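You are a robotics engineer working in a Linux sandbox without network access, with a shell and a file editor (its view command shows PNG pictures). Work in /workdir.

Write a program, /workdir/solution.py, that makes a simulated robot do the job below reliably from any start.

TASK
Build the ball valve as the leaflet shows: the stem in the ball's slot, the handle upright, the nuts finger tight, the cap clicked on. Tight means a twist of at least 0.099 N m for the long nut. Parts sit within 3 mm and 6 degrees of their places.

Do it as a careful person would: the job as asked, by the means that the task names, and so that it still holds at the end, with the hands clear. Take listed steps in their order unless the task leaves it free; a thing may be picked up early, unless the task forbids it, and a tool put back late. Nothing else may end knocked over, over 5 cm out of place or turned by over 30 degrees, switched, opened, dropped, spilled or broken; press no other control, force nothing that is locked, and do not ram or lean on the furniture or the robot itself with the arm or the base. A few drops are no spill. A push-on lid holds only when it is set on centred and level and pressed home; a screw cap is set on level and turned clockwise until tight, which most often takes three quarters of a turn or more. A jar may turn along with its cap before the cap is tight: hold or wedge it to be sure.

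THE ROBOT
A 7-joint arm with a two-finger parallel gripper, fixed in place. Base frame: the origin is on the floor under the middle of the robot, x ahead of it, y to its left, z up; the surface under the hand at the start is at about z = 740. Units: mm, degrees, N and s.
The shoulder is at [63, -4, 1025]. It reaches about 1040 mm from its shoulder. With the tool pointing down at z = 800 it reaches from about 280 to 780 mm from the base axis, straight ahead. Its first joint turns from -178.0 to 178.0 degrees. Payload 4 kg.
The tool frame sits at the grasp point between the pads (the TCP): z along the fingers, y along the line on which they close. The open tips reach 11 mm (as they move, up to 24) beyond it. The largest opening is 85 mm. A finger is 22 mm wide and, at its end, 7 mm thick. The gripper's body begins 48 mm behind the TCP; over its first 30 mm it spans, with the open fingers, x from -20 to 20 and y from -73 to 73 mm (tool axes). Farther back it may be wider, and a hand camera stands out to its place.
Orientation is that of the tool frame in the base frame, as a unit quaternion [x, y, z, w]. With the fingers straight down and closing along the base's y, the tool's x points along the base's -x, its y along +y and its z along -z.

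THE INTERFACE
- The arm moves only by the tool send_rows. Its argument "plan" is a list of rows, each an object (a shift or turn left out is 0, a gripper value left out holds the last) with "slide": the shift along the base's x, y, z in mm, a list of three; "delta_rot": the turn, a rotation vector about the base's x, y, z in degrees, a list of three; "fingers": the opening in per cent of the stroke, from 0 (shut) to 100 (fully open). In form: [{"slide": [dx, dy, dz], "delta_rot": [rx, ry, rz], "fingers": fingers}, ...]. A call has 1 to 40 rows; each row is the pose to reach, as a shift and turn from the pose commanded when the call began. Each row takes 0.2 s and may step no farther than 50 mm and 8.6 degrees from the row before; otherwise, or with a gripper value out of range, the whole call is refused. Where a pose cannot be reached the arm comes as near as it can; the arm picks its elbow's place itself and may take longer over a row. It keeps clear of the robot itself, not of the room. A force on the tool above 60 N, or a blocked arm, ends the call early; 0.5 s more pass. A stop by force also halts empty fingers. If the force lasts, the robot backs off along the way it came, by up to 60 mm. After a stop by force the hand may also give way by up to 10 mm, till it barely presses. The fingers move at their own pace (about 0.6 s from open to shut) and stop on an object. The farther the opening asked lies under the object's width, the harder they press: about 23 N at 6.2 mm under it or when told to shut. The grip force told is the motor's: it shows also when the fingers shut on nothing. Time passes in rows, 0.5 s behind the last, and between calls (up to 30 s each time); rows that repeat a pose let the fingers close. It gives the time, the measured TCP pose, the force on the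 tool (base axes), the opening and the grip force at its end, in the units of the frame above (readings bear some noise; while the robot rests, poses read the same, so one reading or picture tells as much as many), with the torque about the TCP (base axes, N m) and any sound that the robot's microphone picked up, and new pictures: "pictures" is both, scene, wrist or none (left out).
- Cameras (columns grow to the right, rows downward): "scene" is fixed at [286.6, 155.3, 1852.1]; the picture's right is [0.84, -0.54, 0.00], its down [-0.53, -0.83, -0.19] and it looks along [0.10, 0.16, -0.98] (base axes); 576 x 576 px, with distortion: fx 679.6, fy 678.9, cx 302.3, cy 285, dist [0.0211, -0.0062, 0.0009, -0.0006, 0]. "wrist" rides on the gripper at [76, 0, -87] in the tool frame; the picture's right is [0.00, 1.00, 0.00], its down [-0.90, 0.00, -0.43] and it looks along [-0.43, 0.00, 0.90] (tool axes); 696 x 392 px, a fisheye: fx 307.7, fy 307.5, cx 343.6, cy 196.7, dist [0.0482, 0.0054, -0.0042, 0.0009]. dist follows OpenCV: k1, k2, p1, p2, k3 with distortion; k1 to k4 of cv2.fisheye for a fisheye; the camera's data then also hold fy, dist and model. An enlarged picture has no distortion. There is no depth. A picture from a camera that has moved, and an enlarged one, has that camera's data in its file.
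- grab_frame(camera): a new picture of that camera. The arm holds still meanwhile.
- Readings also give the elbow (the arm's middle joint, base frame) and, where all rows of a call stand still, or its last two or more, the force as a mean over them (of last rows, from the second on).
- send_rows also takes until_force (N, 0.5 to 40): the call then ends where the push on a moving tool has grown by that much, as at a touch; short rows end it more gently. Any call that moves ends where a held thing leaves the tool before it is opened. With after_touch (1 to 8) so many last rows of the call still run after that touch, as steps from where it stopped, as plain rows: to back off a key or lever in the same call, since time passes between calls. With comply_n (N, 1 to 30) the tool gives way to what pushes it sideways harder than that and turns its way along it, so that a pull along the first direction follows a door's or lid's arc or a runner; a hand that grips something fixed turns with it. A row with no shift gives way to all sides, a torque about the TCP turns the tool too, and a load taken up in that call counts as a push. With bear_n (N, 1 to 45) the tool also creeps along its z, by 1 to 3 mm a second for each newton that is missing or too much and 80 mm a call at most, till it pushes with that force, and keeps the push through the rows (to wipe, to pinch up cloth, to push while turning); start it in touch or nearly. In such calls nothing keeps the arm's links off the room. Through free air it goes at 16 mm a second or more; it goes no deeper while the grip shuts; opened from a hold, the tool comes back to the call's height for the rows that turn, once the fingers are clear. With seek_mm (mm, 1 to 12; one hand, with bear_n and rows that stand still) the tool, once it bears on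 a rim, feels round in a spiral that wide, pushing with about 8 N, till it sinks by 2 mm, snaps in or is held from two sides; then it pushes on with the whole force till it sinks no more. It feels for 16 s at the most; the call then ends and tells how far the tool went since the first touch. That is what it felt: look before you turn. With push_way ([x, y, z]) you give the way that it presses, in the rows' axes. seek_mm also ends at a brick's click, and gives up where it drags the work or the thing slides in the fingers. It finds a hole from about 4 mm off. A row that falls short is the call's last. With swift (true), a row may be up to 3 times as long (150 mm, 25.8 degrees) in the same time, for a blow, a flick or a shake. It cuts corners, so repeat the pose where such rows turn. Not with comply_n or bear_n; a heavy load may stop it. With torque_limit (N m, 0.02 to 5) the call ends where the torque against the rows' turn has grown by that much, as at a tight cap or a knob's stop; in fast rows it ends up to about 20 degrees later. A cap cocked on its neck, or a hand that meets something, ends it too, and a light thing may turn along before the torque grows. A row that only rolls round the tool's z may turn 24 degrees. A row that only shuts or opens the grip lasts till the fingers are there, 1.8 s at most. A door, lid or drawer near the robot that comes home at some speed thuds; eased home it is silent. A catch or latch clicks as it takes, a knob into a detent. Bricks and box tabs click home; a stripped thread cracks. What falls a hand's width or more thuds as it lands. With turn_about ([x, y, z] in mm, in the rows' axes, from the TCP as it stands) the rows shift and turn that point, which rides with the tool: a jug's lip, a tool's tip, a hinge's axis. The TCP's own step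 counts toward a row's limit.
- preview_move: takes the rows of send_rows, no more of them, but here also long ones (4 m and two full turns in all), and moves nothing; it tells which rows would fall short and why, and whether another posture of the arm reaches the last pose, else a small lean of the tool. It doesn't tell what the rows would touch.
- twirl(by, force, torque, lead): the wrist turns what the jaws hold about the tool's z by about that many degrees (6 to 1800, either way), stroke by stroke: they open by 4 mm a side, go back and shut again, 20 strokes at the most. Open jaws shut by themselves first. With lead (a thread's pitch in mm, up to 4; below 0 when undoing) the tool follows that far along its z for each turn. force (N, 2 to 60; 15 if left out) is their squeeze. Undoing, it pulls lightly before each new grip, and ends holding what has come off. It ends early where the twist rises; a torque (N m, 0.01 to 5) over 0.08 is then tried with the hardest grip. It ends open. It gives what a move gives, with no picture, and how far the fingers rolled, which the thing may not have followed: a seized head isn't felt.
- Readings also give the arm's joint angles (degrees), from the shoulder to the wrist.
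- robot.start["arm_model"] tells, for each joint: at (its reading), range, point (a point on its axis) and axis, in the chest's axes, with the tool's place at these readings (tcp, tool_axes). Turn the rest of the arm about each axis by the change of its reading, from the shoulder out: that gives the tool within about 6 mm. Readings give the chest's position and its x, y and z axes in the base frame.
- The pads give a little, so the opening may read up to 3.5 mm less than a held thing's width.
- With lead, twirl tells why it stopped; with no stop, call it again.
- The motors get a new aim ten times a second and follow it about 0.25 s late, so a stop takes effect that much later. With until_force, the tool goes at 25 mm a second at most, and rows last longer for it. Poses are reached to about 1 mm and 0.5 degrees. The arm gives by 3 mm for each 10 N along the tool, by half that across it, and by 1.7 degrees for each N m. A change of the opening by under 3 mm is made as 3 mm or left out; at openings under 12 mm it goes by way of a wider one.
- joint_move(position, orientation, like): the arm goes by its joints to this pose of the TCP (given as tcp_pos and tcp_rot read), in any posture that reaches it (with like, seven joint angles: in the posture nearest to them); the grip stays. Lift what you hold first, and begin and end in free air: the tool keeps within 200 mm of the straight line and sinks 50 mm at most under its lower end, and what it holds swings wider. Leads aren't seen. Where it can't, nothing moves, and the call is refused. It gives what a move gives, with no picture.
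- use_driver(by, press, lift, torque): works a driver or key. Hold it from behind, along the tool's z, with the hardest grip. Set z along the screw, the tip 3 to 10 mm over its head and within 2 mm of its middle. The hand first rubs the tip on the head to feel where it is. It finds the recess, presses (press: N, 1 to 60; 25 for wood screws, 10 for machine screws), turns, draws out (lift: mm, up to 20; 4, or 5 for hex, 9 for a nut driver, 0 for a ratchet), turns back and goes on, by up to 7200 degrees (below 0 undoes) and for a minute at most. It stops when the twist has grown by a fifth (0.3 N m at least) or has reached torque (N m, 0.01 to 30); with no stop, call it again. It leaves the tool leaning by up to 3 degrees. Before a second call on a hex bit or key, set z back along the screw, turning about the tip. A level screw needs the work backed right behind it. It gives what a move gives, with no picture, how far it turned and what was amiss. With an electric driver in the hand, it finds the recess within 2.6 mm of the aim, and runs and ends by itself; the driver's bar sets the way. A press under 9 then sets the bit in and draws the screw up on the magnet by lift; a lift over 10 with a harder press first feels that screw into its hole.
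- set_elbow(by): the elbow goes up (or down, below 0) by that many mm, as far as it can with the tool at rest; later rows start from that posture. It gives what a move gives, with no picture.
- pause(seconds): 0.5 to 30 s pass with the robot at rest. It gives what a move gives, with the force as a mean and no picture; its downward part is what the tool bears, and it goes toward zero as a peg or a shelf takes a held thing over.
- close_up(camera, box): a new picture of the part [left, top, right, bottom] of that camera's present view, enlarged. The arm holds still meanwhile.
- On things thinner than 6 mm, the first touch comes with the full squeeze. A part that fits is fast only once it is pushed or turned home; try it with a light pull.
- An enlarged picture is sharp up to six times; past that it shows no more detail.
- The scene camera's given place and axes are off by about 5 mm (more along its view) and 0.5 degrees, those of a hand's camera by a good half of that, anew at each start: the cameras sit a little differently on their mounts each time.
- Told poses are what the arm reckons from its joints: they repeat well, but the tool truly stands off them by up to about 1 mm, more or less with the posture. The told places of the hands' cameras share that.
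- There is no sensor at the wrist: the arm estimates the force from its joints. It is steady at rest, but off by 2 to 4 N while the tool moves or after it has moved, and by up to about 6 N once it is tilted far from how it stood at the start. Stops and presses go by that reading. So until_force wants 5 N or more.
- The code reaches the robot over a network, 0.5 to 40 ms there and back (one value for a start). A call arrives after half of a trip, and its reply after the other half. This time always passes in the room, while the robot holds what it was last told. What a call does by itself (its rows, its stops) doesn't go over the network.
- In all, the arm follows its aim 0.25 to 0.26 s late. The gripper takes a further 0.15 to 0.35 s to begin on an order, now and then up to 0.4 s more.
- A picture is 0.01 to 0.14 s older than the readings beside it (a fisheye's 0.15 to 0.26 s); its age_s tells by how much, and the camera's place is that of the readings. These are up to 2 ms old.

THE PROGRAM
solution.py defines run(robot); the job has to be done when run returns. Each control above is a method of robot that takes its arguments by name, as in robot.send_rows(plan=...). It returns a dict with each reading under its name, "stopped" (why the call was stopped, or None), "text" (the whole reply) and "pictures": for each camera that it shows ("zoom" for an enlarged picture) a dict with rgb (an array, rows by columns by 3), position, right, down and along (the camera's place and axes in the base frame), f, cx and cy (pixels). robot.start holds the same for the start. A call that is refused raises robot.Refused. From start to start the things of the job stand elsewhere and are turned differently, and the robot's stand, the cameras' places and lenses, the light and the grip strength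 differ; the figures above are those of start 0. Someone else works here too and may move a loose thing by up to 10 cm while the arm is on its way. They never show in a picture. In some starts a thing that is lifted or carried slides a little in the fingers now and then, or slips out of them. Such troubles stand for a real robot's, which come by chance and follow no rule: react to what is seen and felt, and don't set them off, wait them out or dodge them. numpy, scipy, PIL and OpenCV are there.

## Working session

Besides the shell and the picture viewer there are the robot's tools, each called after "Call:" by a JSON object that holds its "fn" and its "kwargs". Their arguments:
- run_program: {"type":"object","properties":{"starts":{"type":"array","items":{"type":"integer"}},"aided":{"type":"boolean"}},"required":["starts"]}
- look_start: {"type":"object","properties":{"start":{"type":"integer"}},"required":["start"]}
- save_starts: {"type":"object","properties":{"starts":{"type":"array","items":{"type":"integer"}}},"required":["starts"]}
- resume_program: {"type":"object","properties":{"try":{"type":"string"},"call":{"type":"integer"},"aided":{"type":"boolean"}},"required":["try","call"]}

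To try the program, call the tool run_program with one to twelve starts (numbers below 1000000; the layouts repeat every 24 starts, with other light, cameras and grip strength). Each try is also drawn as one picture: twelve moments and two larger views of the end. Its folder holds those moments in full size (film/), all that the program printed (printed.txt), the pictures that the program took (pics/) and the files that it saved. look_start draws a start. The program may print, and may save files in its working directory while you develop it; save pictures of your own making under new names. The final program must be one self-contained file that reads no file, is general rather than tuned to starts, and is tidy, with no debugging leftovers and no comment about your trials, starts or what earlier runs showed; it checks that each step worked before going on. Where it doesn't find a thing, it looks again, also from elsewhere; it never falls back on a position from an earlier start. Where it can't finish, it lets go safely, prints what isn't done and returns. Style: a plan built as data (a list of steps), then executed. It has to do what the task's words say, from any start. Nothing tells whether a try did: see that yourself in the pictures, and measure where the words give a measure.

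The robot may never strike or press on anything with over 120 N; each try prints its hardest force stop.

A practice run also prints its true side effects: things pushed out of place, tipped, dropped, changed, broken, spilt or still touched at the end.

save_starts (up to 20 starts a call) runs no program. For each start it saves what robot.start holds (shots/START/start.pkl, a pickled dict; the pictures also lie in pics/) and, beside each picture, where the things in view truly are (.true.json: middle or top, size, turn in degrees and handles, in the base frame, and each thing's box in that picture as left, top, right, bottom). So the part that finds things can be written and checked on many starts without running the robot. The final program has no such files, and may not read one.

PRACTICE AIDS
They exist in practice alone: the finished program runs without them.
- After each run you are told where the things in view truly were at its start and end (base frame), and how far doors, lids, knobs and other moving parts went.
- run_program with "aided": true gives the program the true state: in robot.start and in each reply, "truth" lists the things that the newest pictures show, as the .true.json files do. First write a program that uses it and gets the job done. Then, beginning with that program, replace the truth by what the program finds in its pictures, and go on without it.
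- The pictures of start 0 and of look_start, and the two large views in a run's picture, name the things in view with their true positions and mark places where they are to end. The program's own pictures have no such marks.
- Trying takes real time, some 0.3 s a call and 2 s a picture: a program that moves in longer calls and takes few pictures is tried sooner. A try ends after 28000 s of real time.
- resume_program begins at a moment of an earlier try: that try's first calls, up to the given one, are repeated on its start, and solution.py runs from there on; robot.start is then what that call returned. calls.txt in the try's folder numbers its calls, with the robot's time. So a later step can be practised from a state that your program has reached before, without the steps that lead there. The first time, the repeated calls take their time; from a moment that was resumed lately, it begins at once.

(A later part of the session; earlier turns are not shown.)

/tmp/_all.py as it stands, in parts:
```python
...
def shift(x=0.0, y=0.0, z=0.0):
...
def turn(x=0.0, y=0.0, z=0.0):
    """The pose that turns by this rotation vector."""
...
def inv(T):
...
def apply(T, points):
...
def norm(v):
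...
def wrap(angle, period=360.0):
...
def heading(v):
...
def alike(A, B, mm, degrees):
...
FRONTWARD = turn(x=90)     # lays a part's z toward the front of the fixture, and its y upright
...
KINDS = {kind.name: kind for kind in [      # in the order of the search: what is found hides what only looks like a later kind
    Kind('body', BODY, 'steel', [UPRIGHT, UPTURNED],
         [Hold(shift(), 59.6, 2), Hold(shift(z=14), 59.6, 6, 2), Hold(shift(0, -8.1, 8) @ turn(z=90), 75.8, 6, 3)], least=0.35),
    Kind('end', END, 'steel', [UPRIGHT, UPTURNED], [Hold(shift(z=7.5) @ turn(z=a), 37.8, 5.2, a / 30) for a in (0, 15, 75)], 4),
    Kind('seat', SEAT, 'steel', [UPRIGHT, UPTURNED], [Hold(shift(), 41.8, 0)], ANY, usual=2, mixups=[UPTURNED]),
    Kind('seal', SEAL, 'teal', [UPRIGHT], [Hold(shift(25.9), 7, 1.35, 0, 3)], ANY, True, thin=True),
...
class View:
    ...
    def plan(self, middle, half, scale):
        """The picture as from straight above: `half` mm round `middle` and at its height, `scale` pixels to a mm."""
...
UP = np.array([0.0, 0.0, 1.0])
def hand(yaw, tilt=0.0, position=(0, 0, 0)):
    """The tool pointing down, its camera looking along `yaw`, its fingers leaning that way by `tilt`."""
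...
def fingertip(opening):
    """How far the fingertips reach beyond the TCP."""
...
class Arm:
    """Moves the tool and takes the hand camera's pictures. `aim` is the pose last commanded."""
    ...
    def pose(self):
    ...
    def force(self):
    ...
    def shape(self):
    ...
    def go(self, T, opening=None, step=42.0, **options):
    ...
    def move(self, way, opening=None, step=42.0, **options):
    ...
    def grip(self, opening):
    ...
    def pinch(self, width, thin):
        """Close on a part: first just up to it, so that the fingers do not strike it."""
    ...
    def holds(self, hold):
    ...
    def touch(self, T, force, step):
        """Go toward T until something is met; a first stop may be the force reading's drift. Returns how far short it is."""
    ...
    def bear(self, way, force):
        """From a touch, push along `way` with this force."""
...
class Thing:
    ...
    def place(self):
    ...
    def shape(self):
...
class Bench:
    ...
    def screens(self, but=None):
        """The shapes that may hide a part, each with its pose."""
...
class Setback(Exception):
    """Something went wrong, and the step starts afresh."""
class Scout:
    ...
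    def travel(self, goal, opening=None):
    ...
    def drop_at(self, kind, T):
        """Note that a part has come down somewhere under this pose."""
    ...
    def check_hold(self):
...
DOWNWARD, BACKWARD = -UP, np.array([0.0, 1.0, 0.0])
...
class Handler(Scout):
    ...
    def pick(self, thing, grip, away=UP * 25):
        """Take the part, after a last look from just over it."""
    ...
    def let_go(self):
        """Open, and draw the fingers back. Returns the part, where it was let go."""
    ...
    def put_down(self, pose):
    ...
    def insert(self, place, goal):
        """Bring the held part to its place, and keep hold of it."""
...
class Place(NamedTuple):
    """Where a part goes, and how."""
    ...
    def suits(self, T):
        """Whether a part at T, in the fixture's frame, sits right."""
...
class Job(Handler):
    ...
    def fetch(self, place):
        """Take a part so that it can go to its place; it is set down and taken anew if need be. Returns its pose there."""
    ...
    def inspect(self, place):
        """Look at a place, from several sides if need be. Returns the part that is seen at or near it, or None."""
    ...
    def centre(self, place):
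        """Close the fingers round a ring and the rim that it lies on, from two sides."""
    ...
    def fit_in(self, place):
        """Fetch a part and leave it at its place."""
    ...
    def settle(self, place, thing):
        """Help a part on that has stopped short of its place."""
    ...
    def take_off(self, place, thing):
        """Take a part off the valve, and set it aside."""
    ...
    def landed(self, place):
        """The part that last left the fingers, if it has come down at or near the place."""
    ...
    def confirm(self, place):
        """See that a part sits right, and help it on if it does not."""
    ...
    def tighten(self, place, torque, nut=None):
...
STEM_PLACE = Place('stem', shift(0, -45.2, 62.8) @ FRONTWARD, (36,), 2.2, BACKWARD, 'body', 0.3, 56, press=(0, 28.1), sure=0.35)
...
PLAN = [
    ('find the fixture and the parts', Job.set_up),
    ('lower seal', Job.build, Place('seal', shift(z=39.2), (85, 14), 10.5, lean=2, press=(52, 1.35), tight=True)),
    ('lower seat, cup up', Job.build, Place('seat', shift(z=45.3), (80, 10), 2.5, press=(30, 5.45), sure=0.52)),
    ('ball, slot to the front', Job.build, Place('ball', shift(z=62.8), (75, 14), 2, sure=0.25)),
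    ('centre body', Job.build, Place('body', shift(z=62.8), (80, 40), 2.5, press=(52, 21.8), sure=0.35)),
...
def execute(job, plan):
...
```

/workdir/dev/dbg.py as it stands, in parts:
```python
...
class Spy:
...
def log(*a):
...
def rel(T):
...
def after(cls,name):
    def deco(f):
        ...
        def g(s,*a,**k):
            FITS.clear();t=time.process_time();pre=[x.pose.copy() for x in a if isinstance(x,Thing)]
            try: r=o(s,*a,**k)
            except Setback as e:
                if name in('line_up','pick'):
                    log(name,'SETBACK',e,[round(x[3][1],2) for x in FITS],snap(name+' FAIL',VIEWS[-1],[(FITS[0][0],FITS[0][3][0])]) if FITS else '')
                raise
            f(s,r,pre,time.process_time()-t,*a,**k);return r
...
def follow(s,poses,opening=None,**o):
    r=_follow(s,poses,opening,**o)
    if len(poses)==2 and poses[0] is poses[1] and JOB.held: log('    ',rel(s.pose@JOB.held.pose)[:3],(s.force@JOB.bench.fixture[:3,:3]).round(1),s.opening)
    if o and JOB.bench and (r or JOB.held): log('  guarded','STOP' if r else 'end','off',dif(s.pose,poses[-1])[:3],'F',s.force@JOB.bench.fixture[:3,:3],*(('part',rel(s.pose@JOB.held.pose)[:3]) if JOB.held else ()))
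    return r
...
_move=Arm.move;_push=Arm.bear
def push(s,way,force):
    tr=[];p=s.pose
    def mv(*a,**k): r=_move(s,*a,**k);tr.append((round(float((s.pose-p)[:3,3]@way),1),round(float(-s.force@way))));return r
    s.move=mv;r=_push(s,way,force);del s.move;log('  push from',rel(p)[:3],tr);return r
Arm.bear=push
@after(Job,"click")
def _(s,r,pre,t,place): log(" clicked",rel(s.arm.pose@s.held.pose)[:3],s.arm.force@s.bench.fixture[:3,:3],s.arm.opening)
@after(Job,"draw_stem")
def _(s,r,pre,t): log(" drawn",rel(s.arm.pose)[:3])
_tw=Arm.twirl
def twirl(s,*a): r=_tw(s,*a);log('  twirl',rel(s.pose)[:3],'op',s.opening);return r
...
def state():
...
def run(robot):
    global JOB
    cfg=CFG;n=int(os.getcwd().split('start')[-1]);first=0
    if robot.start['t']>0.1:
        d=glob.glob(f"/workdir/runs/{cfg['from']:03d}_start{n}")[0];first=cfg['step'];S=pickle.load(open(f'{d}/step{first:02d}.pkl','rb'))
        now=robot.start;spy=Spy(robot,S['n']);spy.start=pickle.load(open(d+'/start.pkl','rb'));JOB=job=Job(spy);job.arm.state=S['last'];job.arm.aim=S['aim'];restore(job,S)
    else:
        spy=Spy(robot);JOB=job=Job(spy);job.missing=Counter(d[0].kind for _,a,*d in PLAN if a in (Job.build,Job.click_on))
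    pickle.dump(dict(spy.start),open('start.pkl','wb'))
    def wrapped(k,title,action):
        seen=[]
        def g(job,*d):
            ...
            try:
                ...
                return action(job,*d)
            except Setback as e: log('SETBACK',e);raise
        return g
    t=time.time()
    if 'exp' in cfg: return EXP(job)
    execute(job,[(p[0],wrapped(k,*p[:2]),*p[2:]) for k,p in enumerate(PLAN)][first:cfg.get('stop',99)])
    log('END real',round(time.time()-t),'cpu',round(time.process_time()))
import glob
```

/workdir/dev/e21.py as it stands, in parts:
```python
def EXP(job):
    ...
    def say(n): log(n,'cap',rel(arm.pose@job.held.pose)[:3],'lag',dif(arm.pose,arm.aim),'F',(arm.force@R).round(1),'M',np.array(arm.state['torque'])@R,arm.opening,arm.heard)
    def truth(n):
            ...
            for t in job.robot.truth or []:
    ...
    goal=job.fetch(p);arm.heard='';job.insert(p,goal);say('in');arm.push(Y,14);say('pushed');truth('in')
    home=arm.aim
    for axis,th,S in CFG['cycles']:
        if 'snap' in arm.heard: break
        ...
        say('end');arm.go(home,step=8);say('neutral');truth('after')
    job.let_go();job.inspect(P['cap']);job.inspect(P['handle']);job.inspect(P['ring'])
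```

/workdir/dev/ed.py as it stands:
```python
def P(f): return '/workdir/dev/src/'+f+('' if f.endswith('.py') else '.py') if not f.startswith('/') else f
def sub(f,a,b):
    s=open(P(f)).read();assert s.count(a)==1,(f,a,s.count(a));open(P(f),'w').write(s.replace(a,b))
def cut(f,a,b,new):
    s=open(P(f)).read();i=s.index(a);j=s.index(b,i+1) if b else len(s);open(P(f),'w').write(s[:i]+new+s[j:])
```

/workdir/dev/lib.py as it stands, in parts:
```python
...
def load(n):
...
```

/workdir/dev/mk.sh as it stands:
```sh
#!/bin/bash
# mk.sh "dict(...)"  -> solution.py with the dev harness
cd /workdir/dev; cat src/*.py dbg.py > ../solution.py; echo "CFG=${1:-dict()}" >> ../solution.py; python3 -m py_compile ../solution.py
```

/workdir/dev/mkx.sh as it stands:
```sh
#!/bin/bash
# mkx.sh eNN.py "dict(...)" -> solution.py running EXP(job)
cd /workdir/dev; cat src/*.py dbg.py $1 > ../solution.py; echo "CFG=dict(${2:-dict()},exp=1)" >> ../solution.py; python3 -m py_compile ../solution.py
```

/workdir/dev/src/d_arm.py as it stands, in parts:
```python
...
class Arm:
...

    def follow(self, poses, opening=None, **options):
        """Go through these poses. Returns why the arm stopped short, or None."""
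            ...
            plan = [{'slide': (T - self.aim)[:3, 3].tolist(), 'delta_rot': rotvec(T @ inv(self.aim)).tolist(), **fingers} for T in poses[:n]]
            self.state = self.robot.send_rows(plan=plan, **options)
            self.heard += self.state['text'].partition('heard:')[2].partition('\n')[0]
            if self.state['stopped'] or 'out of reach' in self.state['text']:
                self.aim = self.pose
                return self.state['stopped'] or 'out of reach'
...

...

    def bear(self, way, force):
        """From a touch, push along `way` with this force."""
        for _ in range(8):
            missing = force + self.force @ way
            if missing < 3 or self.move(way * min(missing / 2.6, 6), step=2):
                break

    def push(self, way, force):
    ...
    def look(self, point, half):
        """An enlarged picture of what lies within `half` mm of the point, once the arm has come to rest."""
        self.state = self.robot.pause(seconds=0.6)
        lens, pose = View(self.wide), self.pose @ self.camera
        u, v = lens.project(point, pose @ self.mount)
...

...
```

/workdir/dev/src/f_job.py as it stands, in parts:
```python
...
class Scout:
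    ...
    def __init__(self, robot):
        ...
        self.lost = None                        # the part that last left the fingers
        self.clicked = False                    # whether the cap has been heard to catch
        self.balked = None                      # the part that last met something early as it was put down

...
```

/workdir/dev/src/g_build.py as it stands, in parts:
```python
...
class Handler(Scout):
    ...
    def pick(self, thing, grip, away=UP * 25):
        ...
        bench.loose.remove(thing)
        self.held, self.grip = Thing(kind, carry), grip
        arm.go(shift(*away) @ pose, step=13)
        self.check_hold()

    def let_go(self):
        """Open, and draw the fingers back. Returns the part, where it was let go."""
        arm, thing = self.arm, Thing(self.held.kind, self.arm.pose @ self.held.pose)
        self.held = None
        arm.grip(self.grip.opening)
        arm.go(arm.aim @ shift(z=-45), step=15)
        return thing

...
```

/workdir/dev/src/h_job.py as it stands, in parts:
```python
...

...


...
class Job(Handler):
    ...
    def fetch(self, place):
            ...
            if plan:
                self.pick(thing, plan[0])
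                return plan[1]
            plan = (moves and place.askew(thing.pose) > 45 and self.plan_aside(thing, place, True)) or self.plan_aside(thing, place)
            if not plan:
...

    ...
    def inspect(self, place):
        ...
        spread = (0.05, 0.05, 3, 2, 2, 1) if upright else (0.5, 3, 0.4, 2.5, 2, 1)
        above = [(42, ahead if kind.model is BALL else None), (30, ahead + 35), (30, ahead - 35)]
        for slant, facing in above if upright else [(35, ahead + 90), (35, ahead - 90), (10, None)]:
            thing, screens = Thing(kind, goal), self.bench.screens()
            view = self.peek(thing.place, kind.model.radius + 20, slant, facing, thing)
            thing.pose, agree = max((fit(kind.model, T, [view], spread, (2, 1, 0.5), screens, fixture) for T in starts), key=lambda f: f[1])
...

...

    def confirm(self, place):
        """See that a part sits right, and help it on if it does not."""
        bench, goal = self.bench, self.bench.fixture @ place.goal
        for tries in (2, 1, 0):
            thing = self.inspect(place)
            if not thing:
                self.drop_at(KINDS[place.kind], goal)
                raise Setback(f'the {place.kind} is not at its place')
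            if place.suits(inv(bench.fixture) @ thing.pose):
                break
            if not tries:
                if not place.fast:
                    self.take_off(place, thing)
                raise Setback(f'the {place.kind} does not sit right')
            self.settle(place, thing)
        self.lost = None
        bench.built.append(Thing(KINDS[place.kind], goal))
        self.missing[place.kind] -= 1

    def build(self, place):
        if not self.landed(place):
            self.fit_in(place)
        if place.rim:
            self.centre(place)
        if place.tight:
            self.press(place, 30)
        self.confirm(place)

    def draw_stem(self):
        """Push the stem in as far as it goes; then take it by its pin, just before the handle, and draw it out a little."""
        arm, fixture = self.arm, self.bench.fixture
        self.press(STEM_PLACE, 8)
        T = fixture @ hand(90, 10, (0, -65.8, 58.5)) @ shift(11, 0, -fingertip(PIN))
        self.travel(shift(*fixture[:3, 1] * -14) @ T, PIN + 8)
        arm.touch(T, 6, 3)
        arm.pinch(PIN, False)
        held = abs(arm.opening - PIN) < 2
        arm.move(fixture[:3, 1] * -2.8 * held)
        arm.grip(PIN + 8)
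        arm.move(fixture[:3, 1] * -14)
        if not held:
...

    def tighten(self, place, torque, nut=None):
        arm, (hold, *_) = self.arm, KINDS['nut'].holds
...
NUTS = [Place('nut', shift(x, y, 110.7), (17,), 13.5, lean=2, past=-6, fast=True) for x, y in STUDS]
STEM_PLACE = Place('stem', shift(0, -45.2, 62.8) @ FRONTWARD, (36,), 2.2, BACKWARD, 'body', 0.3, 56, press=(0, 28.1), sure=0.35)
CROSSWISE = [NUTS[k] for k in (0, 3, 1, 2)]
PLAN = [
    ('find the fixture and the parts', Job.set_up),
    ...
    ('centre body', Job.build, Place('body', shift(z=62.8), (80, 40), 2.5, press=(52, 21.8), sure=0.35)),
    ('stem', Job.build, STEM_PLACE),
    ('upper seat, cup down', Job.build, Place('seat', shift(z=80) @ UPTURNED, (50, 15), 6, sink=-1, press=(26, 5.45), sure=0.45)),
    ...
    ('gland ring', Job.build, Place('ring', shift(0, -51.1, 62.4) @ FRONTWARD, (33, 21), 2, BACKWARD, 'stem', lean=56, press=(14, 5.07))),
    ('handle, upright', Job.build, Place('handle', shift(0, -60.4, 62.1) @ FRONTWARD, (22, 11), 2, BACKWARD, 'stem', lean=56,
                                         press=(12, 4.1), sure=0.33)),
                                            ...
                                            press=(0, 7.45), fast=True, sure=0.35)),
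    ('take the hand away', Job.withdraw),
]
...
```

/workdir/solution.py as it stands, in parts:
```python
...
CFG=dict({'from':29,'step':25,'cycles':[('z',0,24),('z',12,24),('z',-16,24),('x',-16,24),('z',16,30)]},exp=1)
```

View /tmp/a.png

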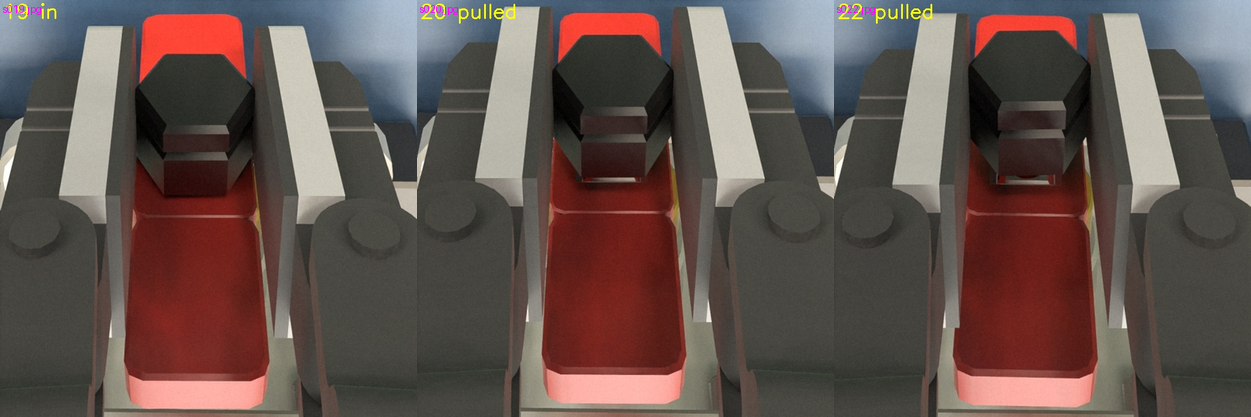

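```bash
cd /workdir/dev; cat > /tmp/e.py <<'EOF'
from ed import *
cut('/workdir/dev/e21.py',"    home=arm.aim\n","    job.let_go()",'''    snapped=False
    for axis,th,S in CFG['cycles']:
        log('CYCLE',axis,th,S)
        arm.push(Y,9);home=arm.aim;say('home');pin=apply(home@job.held.pose,[0,0,-4])
        def about(a,out=0): return shift(*pin-Y*(out+8.5*abs(np.sin(np.radians(a)))))@turn(*{'z':UP,'x':X}[axis]*a)@shift(*-pin)@home
        for a in np.linspace(0,th,5)[1:]: arm.follow([about(a)]*2);say(f'turn {a}')
        arm.follow([about(th,1.5),about(th,3),about(th,3)]);say('pulled');truth('pulled')
        B=shift(*-Y*3.5)@home;arm.follow([about(th*.66,3),about(th*.33,3.3),B,B]);say('back');truth('back')
        arm.bear(X,10)
        if (arm.pose-B)[:3,3]@X>6: log('SLIPPED');break
        arm.bear(X,S)
        for i in range(12):
            arm.follow([shift(*Y*1.3)@arm.aim]*2)
            if 'snap' in arm.heard or arm.force@Y<-14: break
        say('end');arm.go(shift(*Y*((arm.pose-home)[:3,3]@Y))@home,step=8);say('neutral');truth('after')
        if 'snap' in arm.heard: arm.push(Y,12);say('pushed');break
''')
EOF
PYTHONPATH=. python3 /tmp/e.py; sed -i "s/if len(poses)==2 and poses\[0\] is poses\[1\] and JOB.held/if len(poses)==2 and poses[0] is poses[1] and JOB.held and abs(s.force@JOB.bench.fixture[:3,0])>6/" dbg.py; ./mkx.sh e21.py "{'from':29,'step':25,'cycles':[('z',15,23),('z',-20,23),('x',18,23),('x',-20,23),('z',24,23)]}" && echo ok
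```

```text
ok
```

Call:
{"fn": "resume_program", "kwargs": {"try": "029_start58", "call": 1043, "aided": true}}

```text
start 58: the program ran to its end; ended at 2678 s after 156 calls; force stops 0; side effects: none; picture: runs/038_start58/film.png
truly, at the start (base frame, mm): body seal middle [353.0, 602.0, 755.0], turned -45.0 degrees; body seal middle [294.0, 655.0, 755.0], turned -46.0 degrees; ball seat middle [231.0, 707.0, 746.0], turned -53.0 degrees; ball seat middle [227.0, 560.0, 745.0], turned -57.0 degrees; slotted ball middle [275.0, 364.0, 756.0], turned -72.0 degrees; centre body middle [294.0, 491.0, 763.0], turned -127.0 degrees; upper valve end middle [88.0, 606.0, 755.0], turned -51.0 degrees; stud washer middle [578.0, 319.0, 747.0], turned -30.0 degrees; stud washer middle [617.0, 296.0, 747.0], turned -47.0 degrees; stud washer middle [656.0, 251.0, 747.0], turned -65.0 degrees; stud washer middle [700.0, 262.0, 755.0], turned -45.0 degrees; valve stem middle [472.0, 250.0, 752.0], turned -45.0 degrees; gland ring middle [512.0, 216.0, 757.0], turned -45.0 degrees; wing handle middle [549.0, 180.0, 781.0], turned -45.0 degrees; long nut middle [440.0, 123.0, 746.0], turned -100.0 degrees; long nut middle [331.0, 320.0, 746.0], turned 62.0 degrees
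truly, at the end (base frame, mm): body seal middle [435.0, 436.0, 779.0], turned -47.0 degrees; ball seat middle [435.0, 435.0, 820.0], turned -91.0 degrees; slotted ball middle [436.0, 436.0, 803.0], turned -43.0 degrees; centre body middle [432.0, 432.0, 804.0], turned -44.0 degrees; upper valve end middle [435.0, 435.0, 836.0], turned -45.0 degrees; stud washer middle [435.0, 476.0, 838.0], turned 48.0 degrees; stud washer middle [434.0, 394.0, 838.0], turned 75.0 degrees; stud washer middle [394.0, 435.0, 838.0], turned 2.0 degrees; stud washer middle [476.0, 435.0, 838.0], turned 56.0 degrees; valve stem middle [404.0, 403.0, 802.0], turned -45.0 degrees; gland ring middle [399.0, 398.0, 802.0], turned 136.0 degrees; wing handle middle [393.0, 392.0, 801.0], turned -44.0 degrees; long nut middle [435.0, 476.0, 851.0], turned -60.0 degrees; long nut middle [435.0, 394.0, 851.0], turned 6.0 degrees; long nut middle [476.0, 435.0, 851.0], turned 140.0 degrees; long nut middle [394.0, 435.0, 851.0], turned -60.0 degrees
```

```bash
cd /workdir; grep -A200 "pick g" runs/038_start58/log.txt | grep -A200 "spot cap" | cut -c1-170 | head -110
```

```text
[1128 2605s]  spot cap [0.63, 0.1] 0cpu s015
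[1131 2609s]  measure cap 0.61 [ 297.2 -108.6   14.    90.     4.5    4.5] fits [0.77, 0.77, 0.77, 0.75, 0.77, 0.77, 0.75, 0.61, 0.77]  1cpu s016
[1131 2609s]  plan_fit w18.5 s6 o25.5 pick yaw 6 tilt 10 roll -141 -> [  0.  -71.9  61.9] yaw 0 tilt 10 roll 174 0cpu
[1141 2626s]  pick g33.7 0.74 moved [ 0.4 -0.6 -0.  -0.  -0.  -0. ] op 16.0 carry [-0.1   0.   -0.01] s017
[1144 2630s]  line_up firm 0.31 [ 0.1  0.1  0.  -0.   0.   0. ] slid 0.32 [ 6.9  0.2 -3.4  0.  26.6  0.1] onto 0.44 [-0.1 -0.9 -0.  -0. ] op 16.0 s018
[1146 2633s]   guarded end off [-0.1 -1.7  0.4] F [ 0.56 -3.11  3.1 ] part [ -0.1 -72.1  62.2]
[1146 2633s] in cap [ -0.1 -72.1  62.2] lag [-0.1 -1.7  0.4 -0.1 -0.1 -0.3] F [ 0.6 -3.1  3.1] M [ 0.01 -0.09 -0.18] 16.0 
[1148 2635s]   push from [  0.  -81.3  82.1] [(0.2, 9), (0.5, 12)]
[1149 2636s] pushed cap [  0.3 -72.   62. ] lag [ 0.4 -0.4  0.2 -0.1 -0.  -0.3] F [-0.1 -0.5  1.9] M [-0.09 -0.15 -0.17] 16.0 
[1152 2637s]   TRUE in {'stem': -43.2, 'ring': -50.3, 'handle': -60.2} s019
[1152 2637s] CYCLE z 15 23
[1154 2638s]   push from [  0.4 -81.3  81.9] [(0.2, 6), (0.4, 7)]
[1155 2639s] home cap [  0.2 -72.   62. ] lag [ 0.2 -0.4  0.2 -0.1 -0.  -0.3] F [-0.1 -0.6  1.9] M [-0.09 -0.14 -0.17] 16.0 
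[1156 2640s] turn 3.75 cap [  0.1 -72.3  62.2] lag [-0.1 -0.1  0.4 -0.1 -0.1 -0.3] F [-0.6 -0.3  1.2] M [-0.12 -0.25 -0.24] 16.0 
[1157 2641s] turn 7.5 cap [  0.8 -72.7  62.2] lag [ 0.3 -0.   0.4 -0.1 -0.1 -0.5] F [-0.4  0.2  0.7] M [-0.14 -0.32 -0.23] 16.0 
[1158 2642s] turn 11.25 cap [  1.7 -73.2  62.2] lag [ 1.   0.   0.3  0.1  0.1 -0.4] F [0.7 0.7 0.5] M [-0.28 -0.23 -0.25] 16.0 
[1159 2643s] turn 15.0 cap [  2.5 -73.7  62.4] lag [ 1.4 -0.   0.5  0.  -0.1 -0.7] F [ 2.9 -0.5  1. ] M [-0.22 -0.01 -0.33] 16.0 
[1160 2644s] pulled cap [  2.2 -75.4  62.8] lag [ 1.3  1.3  1.  -0.2  0.  -0.5] F [3.3 1.7 0.5] M [-0.16  0.09 -0.3 ] 16.0 
[1163 2645s]   TRUE pulled {'stem': -45.3, 'ring': -52.4, 'handle': -62.3} s020
[1164 2646s] back cap [  0.  -75.4  61.9] lag [ 0.2 -0.3  0.1 -0.   0.1 -0.1] F [0.4 0.4 0.2] M [-0.13  0.01 -0.12] 16.0 
[1167 2648s]   TRUE back {'stem': -44.6, 'ring': -53.1, 'handle': -61.6} s021
[1170 2650s]   push from [  0.3 -84.6  81.9] [(2.8, 4), (3.3, 5), (3.2, 7)]
[1174 2654s]   push from [  3.5 -84.4  82.5] [(1.1, 14), (1.6, 18), (2.1, 19), (2.5, 22)]
[1175 2655s]      [  5.2 -75.4  63.3] [-21.2  -1.2   2.5] 16.0
[1176 2656s]      [  5.  -75.1  63.1] [-20.3  -3.    3. ] 16.0
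[1177 2657s]      [  5.  -74.4  63.1] [-20.9  -4.2   3.3] 16.0
[1178 2658s]      [  4.9 -74.1  63.2] [-20.7  -4.8   3.5] 16.0
[1179 2658s]      [  5.  -73.7  63.2] [-19.8  -7.3   4.1] 16.0
[1180 2659s]      [  4.8 -73.4  63.3] [-20.1  -8.6   4.9] 16.0
[1181 2660s]    ! send_rows heard: snap J 
[1181 2660s]      [  4.8 -73.   63.2] [-20.8 -10.3   5.5] 16.0
[1181 2660s] end cap [  4.8 -73.   63.2] lag [-15.8  -6.7   1.5  -0.8   1.5   1.7] F [-20.8 -10.3   5.5] M [-0.28  0.21  0.26] 16.0  snap
[1182 2662s] neutral cap [  1.4 -72.2  62.7] lag [ 1.4  0.5  0.9 -0.1 -0.  -0.4] F [2.5 0.9 0.8] M [-0.16  0.01 -0.18] 16.0  snap
[1185 2663s]   TRUE after {'stem': -44.6, 'ring': -51.0, 'handle': -60.2} s022
[1187 2665s]   push from [  1.4 -81.7  82.4] [(0.6, 6), (0.8, 10)]
[1188 2666s] pushed cap [  1.  -72.1  62.3] lag [ 1.1 -0.4  0.5 -0.3  0.1 -0.4] F [2.8 0.1 1.1] M [-0.21 -0.09 -0.21] 16.0  snap
[1193 2673s]  inspect cap True [0.82] coat [0.9  0.58] [  1.   -0.3  -0.5   2.1 -29.   -0.3]  s023
[1196 2676s]  inspect handle False [0.7] coat [0.08 0.95] [ 0.7  0.  -0.4  2.2  6.   0.6] true-est [ 1.67  0.94 -0.88] tilt 93 yaw 1 s024
[1199 2678s]  inspect ring True [0.92] coat [0.04 0.89] [ 1.1 -0.2 -0.4  2.1 -0.1  0.5] true-est [ 1.68  0.12 -0.17] tilt 88 yaw -179 s025
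```

```bash
cd /workdir; python3 mont.py /tmp/a.png 3 0.6 runs/038_start58/s014.jpg runs/038_start58/s022.jpg runs/038_start58/s024.jpg; cd dev; python3 - <<'EOF'
from lib import *
for f in sorted(glob.glob('/workdir/runs/038_start58/k*inspect.pkl')):
    d=pickle.load(open(f,'rb'))
    print(f[-20:],[t for t in d['truth'] if t['name'] in('wing handle',)])
EOF
```

```text
t58/k008_inspect.pkl [{'name': 'wing handle', 'centre': [549.0, 180.0, 781.0], 'size': [18.0, 69.0, 8.0], 'yaw': -45.0, 'tilt': 90, 'foot_top_z': [746.0, 815.0]}]
t58/k014_inspect.pkl [{'name': 'wing handle', 'centre': [392.0, 391.0, 801.0], 'size': [18.0, 69.0, 8.0], 'yaw': -45.0, 'tilt': 93, 'foot_top_z': [766.0, 836.0]}]
t58/k023_inspect.pkl [{'name': 'wing handle', 'centre': [393.0, 392.0, 801.0], 'size': [18.0, 69.0, 8.0], 'yaw': -44.0, 'tilt': 93, 'foot_top_z': [766.0, 837.0]}]
t58/k024_inspect.pkl [{'name': 'wing handle', 'centre': [393.0, 392.0, 801.0], 'size': [18.0, 69.0, 8.0], 'yaw': -44.0, 'tilt': 93, 'foot_top_z': [766.0, 837.0]}]
t58/k025_inspect.pkl [{'name': 'wing handle', 'centre': [393.0, 392.0, 801.0], 'size': [18.0, 69.0, 8.0], 'yaw': -44.0, 'tilt': 93, 'foot_top_z': [766.0, 837.0]}]
```

View /tmp/a.png

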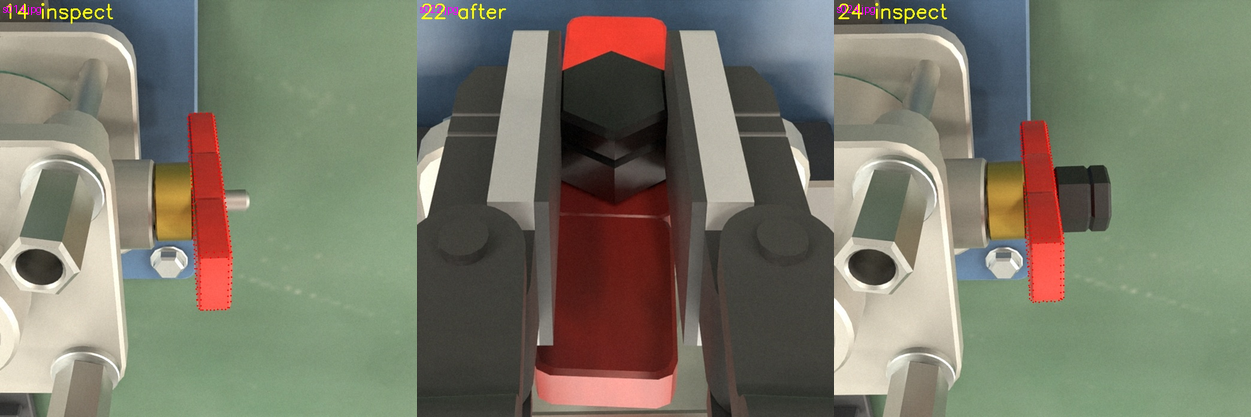

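```bash
cd /workdir/dev
cat > /tmp/e.py <<'EOF'
from ed import *
H='h_job'
cut(H,'    def confirm(self, place):','    def tighten(self','''    def confirm(self, place):
        """See that a part sits right, and help it on if it does not."""
        bench, goal = self.bench, self.bench.fixture @ place.goal
        for tries in (2, 1, 0):
            thing = self.inspect(place)
            if not thing:
                self.drop_at(KINDS[place.kind], goal)
                raise Setback(f'the {place.kind} is not at its place')
            if place.suits(inv(bench.fixture) @ thing.pose):
                break
            if not tries:
                if not place.fast:
                    self.take_off(place, thing)
                raise Setback(f'the {place.kind} does not sit right')
            self.settle(place, thing)
        self.lost = None
        bench.built.append(Thing(KINDS[place.kind], goal))
        self.missing[place.kind] -= 1

    def build(self, place):
        if not self.landed(place):
            self.fit_in(place)
        if place.rim:
            self.centre(place)
        if place.tight:
            self.press(place, 30)
        self.confirm(place)

    def click(self, cock):
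        """With the stem right in, the handle stops the cap just before it can catch. So the cap is cocked until it jams on
        the pin, draws the stem out a little, and is pushed home under a load from the side, which keeps the stem out."""
        arm, (side, way) = self.arm, self.bench.fixture[:3, :2].T
        arm.push(way, 9)
        home, pin = arm.aim, apply(arm.aim @ self.held.pose, [0, 0, -4])

        def cocked(share, out):
            clear = 8.5 * np.sin(np.radians(abs(cock) * share))
            return shift(*pin - way * (out + clear)) @ turn(z=cock * share) @ shift(*-pin) @ home

        if 'snap' in arm.heard:
            return
        course = [(0.25, 0), (0.5, 0), (0.75, 0), (1, 0), (1, 0), (1, 1.7), (1, 3.3), (1, 3.3), (0.66, 3.3), (0.33, 3.3), (0, 3.5)]
        arm.follow([cocked(*stage) for stage in course for _ in range(2)])
        arm.bear(side, 24, 30)
        if (arm.pose - home)[:3, 3] @ side > 12:
            arm.move(way * -14, step=5)
            raise Setback('the cap has come off the pin')
        for _ in range(14):
            if arm.follow([shift(*way * 1.3) @ arm.aim] * 2) or 'snap' in arm.heard or arm.force @ way < -15:
                break
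        arm.go(shift(*way * ((arm.pose - home)[:3, 3] @ way)) @ home, step=8)
        self.check_hold()

    def click_on(self, place):
        """Fetch the cap, and keep hold of it until it is heard to catch."""
        arm = self.arm
        if 'snap' not in arm.heard:
            if thing := self.landed(place):
                self.take_off(place, thing)
                raise Setback('the cap only hangs on the pin')
            self.insert(place, self.fetch(place))
            for cock in (15, -15, 18, -18, 20, -20):
                if 'snap' not in arm.heard:
                    self.click(cock)
            arm.push(self.bench.fixture[:3, 1], 12)
            self.lost = self.let_go()
            if 'snap' not in arm.heard:
                raise Setback('the cap did not click')
        self.confirm(place)

    def straighten(self, place):
        """Close the fingers on the handle's upper wing, and see that it stands upright."""
        arm, width = self.arm, KINDS[place.kind].holds[0].width
        T = self.bench.fixture @ hand(90, 0, place.goal[:3, 3] + [0, -4, 14 + fingertip(width)])
        self.travel(shift(z=30) @ T, width + 18)
        if arm.touch(T, 8, 5) < 4:
            arm.pinch(width, True)
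            arm.grip(width + 18)
        arm.move(UP * 30, step=15)
        thing = self.inspect(place)
        if not (thing and place.suits(inv(self.bench.fixture) @ thing.pose)):
            raise Setback(f'the {place.kind} is not upright')

''')
sub(H,'''PITCH = 1.25        # of the studs' thread
PIN = 5.8           # the width of the stem's end, which takes the cap
''','PITCH = 1.25\n')
cut(H,"STEM_PLACE =","CROSSWISE =","")
sub(H,"('stem', Job.build, STEM_PLACE),","('stem', Job.build, Place('stem', shift(0, -45.2, 62.8) @ FRONTWARD, (36,), 2.2, BACKWARD, 'body', 0.3, 56, press=(0, 28.1), sure=0.35)),")
cut(H,"    ('handle, upright'","    ('take the hand away'","""    ('handle', Job.build, WING),
    ('cap, clicked on', Job.click_on, Place('cap', shift(0, -71.9, 61.8) @ FRONTWARD, (13,), 2.5, BACKWARD, 'stem', lean=56,
                                            press=(0, 7.45), fast=True, sure=0.35)),
    ('handle upright', Job.straighten, WING),
""")
sub(H,"PLAN = [","WING = Place('handle', shift(0, -60.4, 62.1) @ FRONTWARD, (22, 11), 2, BACKWARD, 'stem', lean=56, press=(12, 4.1), sure=0.33)\nPLAN = [")
sub(H,"            thing, screens = Thing(kind, goal), self.bench.screens()\n","            thing = Thing(kind, goal)\n")
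sub(H,"        above = [(42,","        screens = [shape for shape in self.bench.screens() if shape[0] is not kind.model or not alike(shape[1], goal, 1, 1)]\n        above = [(42,")
sub(H,'''                self.pick(thing, plan[0])
                return plan[1]
''','''                return self.take(thing, *plan)
''')
sub(H,'''            self.pick(thing, plan[0])
            self.put_down(plan[1])
''','''            self.put_down(self.take(thing, *plan))
''')
sub('f_job',"        self.clicked = False                    # whether the cap has been heard to catch\n","")
sub('d_arm','''    def bear(self, way, force):
        """From a touch, push along `way` with this force."""
        for _ in range(8):
            missing = force + self.force @ way
            if missing < 3 or self.move(way * min(missing / 2.6, 6), step=2):
                break
''','''    def bear(self, way, force, most=45):
        """From a touch, push along `way` with this force, aiming at `most` so far."""
        for _ in range(8):
            missing = force + self.force @ way
            step = min(missing / 2.6, 6, most)
            if missing < 3 or step < 0.5 or self.move(way * step, step=2):
                break
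            most -= step
''')
sub('g_build','''        self.held, self.grip = Thing(kind, carry), grip
        arm.go(shift(*away) @ pose, step=13)
        self.check_hold()
''','''        self.held, self.grip = Thing(kind, carry), grip
        arm.go(shift(*away) @ pose, step=13)
        self.check_hold()

    def take(self, thing, grip, pose):
        """Pick a part up that is to go to this pose, and return the pose; a hexagon held by its corners may roll onto its flats."""
        self.pick(thing, grip)
        rolled = turn(z=30 if thing.kind.fold == 6 and self.arm.opening < grip.hold.width - 1.5 else 0)
        self.held.pose, self.grip = self.held.pose @ rolled, grip._replace(carry=grip.carry @ rolled)
        return pose @ rolled
''')
D='/workdir/dev/dbg.py'
cut(D,'@after(Job,"click")','_tw=Arm.twirl','''@after(Job,"click")
def _(s,r,pre,t,cock): log(" click",cock,s.arm.heard,rel(s.arm.pose@s.held.pose)[:3],s.arm.force@s.bench.fixture[:3,:3],s.arm.opening)
''')
sub(D,'def push(s,way,force):','def push(s,way,force,*a):')
sub(D,'r=_push(s,way,force);','r=_push(s,way,force,*a);')
sub(D,'''            except Setback as e: log('SETBACK',e);raise''','''            except Setback as e:
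                log('SETBACK',e)
                if len(seen)>=cfg.get('tries',8): log('GIVE UP');raise SystemExit
                raise''')
sub(D,'''    execute(job,[(p[0],wrapped(k,*p[:2]),*p[2:]) for k,p in enumerate(PLAN)][first:cfg.get('stop',99)])
''','''    try: execute(job,[(p[0],wrapped(k,*p[:2]),*p[2:]) for k,p in enumerate(PLAN)][first:cfg.get('stop',99)])
    except SystemExit: pass
    job.robot.grab_frame(camera='scene')
    for x in job.robot.truth or []:
        p=apply(inv(job.bench.fixture),x['centre'])
        if norm(p[:2])<90 and p[2]>30: log('  FINAL',x['name'],p.round(1),'yaw',round(wrap(x['yaw']-heading(job.bench.fixture[:3,0]))),'tilt',x['tilt'],x['foot_top_z'])
''')
EOF
PYTHONPATH=. python3 /tmp/e.py && ./mk.sh "{'from':29,'step':25}" && echo ok; grep -h " pick g" ../runs/029_start*/log.txt | sed 's/.*op //' | awk '{print $1}' | sort -n | uniq -c | tr '\n' ';'
```

```text
ok
      1 4.1;      1 4.4;      1 4.8;      1 4.9;      1 5.1;      1 5.7;      1 6.2;      3 6.3;      1 6.4;      3 6.5;      1 6.6;      2 6.7;      3 6.8;      2 6.9;      2 11.5;      3 11.6;      2 11.7;      1 11.8;      8 12.8;     15 12.9;     14 14.7;     23 14.8;      2 15.2;      1 15.3;     11 16.3;      7 16.4;      2 16.5;      5 16.8;      2 17.2;      2 17.5;      5 17.6;      8 17.7;      2 17.8;      3 17.9;      2 18.0;      1 18.2;      4 18.4;      4 21.6;      1 21.7;      3 23.9;      1 24.2;      1 36.6;      2 36.7;      2 36.8;      2 36.9;      1 41.0;      6 41.1;      5 41.2;      1 41.3;      3 41.4;      1 41.5;      1 41.6;      3 41.7;      3 42.0;      2 42.1;      2 42.2;      4 58.8;      4 58.9;
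```

```bash
cd /workdir/dev; cat > /tmp/e.py <<'EOF'
from ed import *
sub('d_arm','''            self.state = self.robot.send_rows(plan=plan, **options)
            self.heard += self.state['text'].partition('heard:')[2].partition('\\n')[0]
''','''            self.note(self.robot.send_rows(plan=plan, **options))
''')
sub('d_arm',"        self.state = self.robot.pause(seconds=0.6)\n","        self.note(self.robot.pause(seconds=0.6))\n")
sub('d_arm','''    def follow(self, poses''','''    def note(self, reply):
        self.state = reply
        self.heard += reply['text'].partition('heard:')[2].partition('\\n')[0]

    def follow(self, poses''')
EOF
PYTHONPATH=. python3 /tmp/e.py && ./mk.sh "dict(tries=8)" && echo ok; nproc; cat t16.py | head -50
```

```text
ok
2
# offline planner test on the surveyed layouts
from lib import *
import sys,time
from multiprocessing import Pool
sv=pickle.load(open('data/sv.pkl','rb'));cal=pickle.load(open('data/cal.pkl','rb'))
class R: pass
def one(n):
    r=R();r.start=load(n)['start'];j=Job(r);F=cal[n][1];b=j.bench=Bench(F);b.leaflet=sv[n][0];line=f'{n}:'
    for k,T in sv[n][1]:
        kind=KINDS[k];rest=max(kind.rests,key=lambda R:kind.upward(T,R)[2]);ax=kind.upward(T,rest)
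        T=placed(turn(*unit(np.cross(ax,UP))*angle_between(ax,UP))@T,b.ground(T[:3,3])+UP*(rest[2,3]+8*(k=='seal' or (k=='washer' and 46<apply(inv(F),T[:3,3])[1]<83 and abs(wrap(apply(inv(F),T[:3,3])[0]-160,50))<4))));b.loose.append(Thing(kind,T))
    t0=time.time()
    for title,a,*d in PLAN:
        if a is not Job.build: continue
        p=d[0];th=[t for t in b.loose if t.kind.name==p.kind][0];t=time.time()
        if p.kind=='seat': th.pose=placed(p.goal,th.place)
        if p.kind=='ball': th.pose=th.pose@turn(z=37*n)
        line+=' '+p.kind
        for _ in range(3):
            r=j.plan_fit(th,p);tl=lambda T:f'{np.degrees(np.arctan2(-T[2,0],-T[2,2])):.0f}'
            if r: line+=f'({tl(r[0].pose)},{r[0].opening-r[0].hold.width:.0f})';break
            r=j.plan_aside(th,p)
            if not r: line+='!!!';break
            line+=f'[{tl(r[0].pose)}>{tl(r[1]@inv(r[0].carry))},{r[0].opening-r[0].hold.width:.0f}]';th.pose=r[1]
        if time.time()-t>8: line+=f'<{time.time()-t:.0f}s>'
        b.loose.remove(th);b.built.append(Thing(th.kind,F@p.goal))
    print(line.replace('(0,10)','').replace('(-0,10)',''),round(time.time()-t0),flush=True)
if __name__=='__main__': Pool(2).map(one,list(map(int,sys.argv[1:])) or range(24),1)
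```

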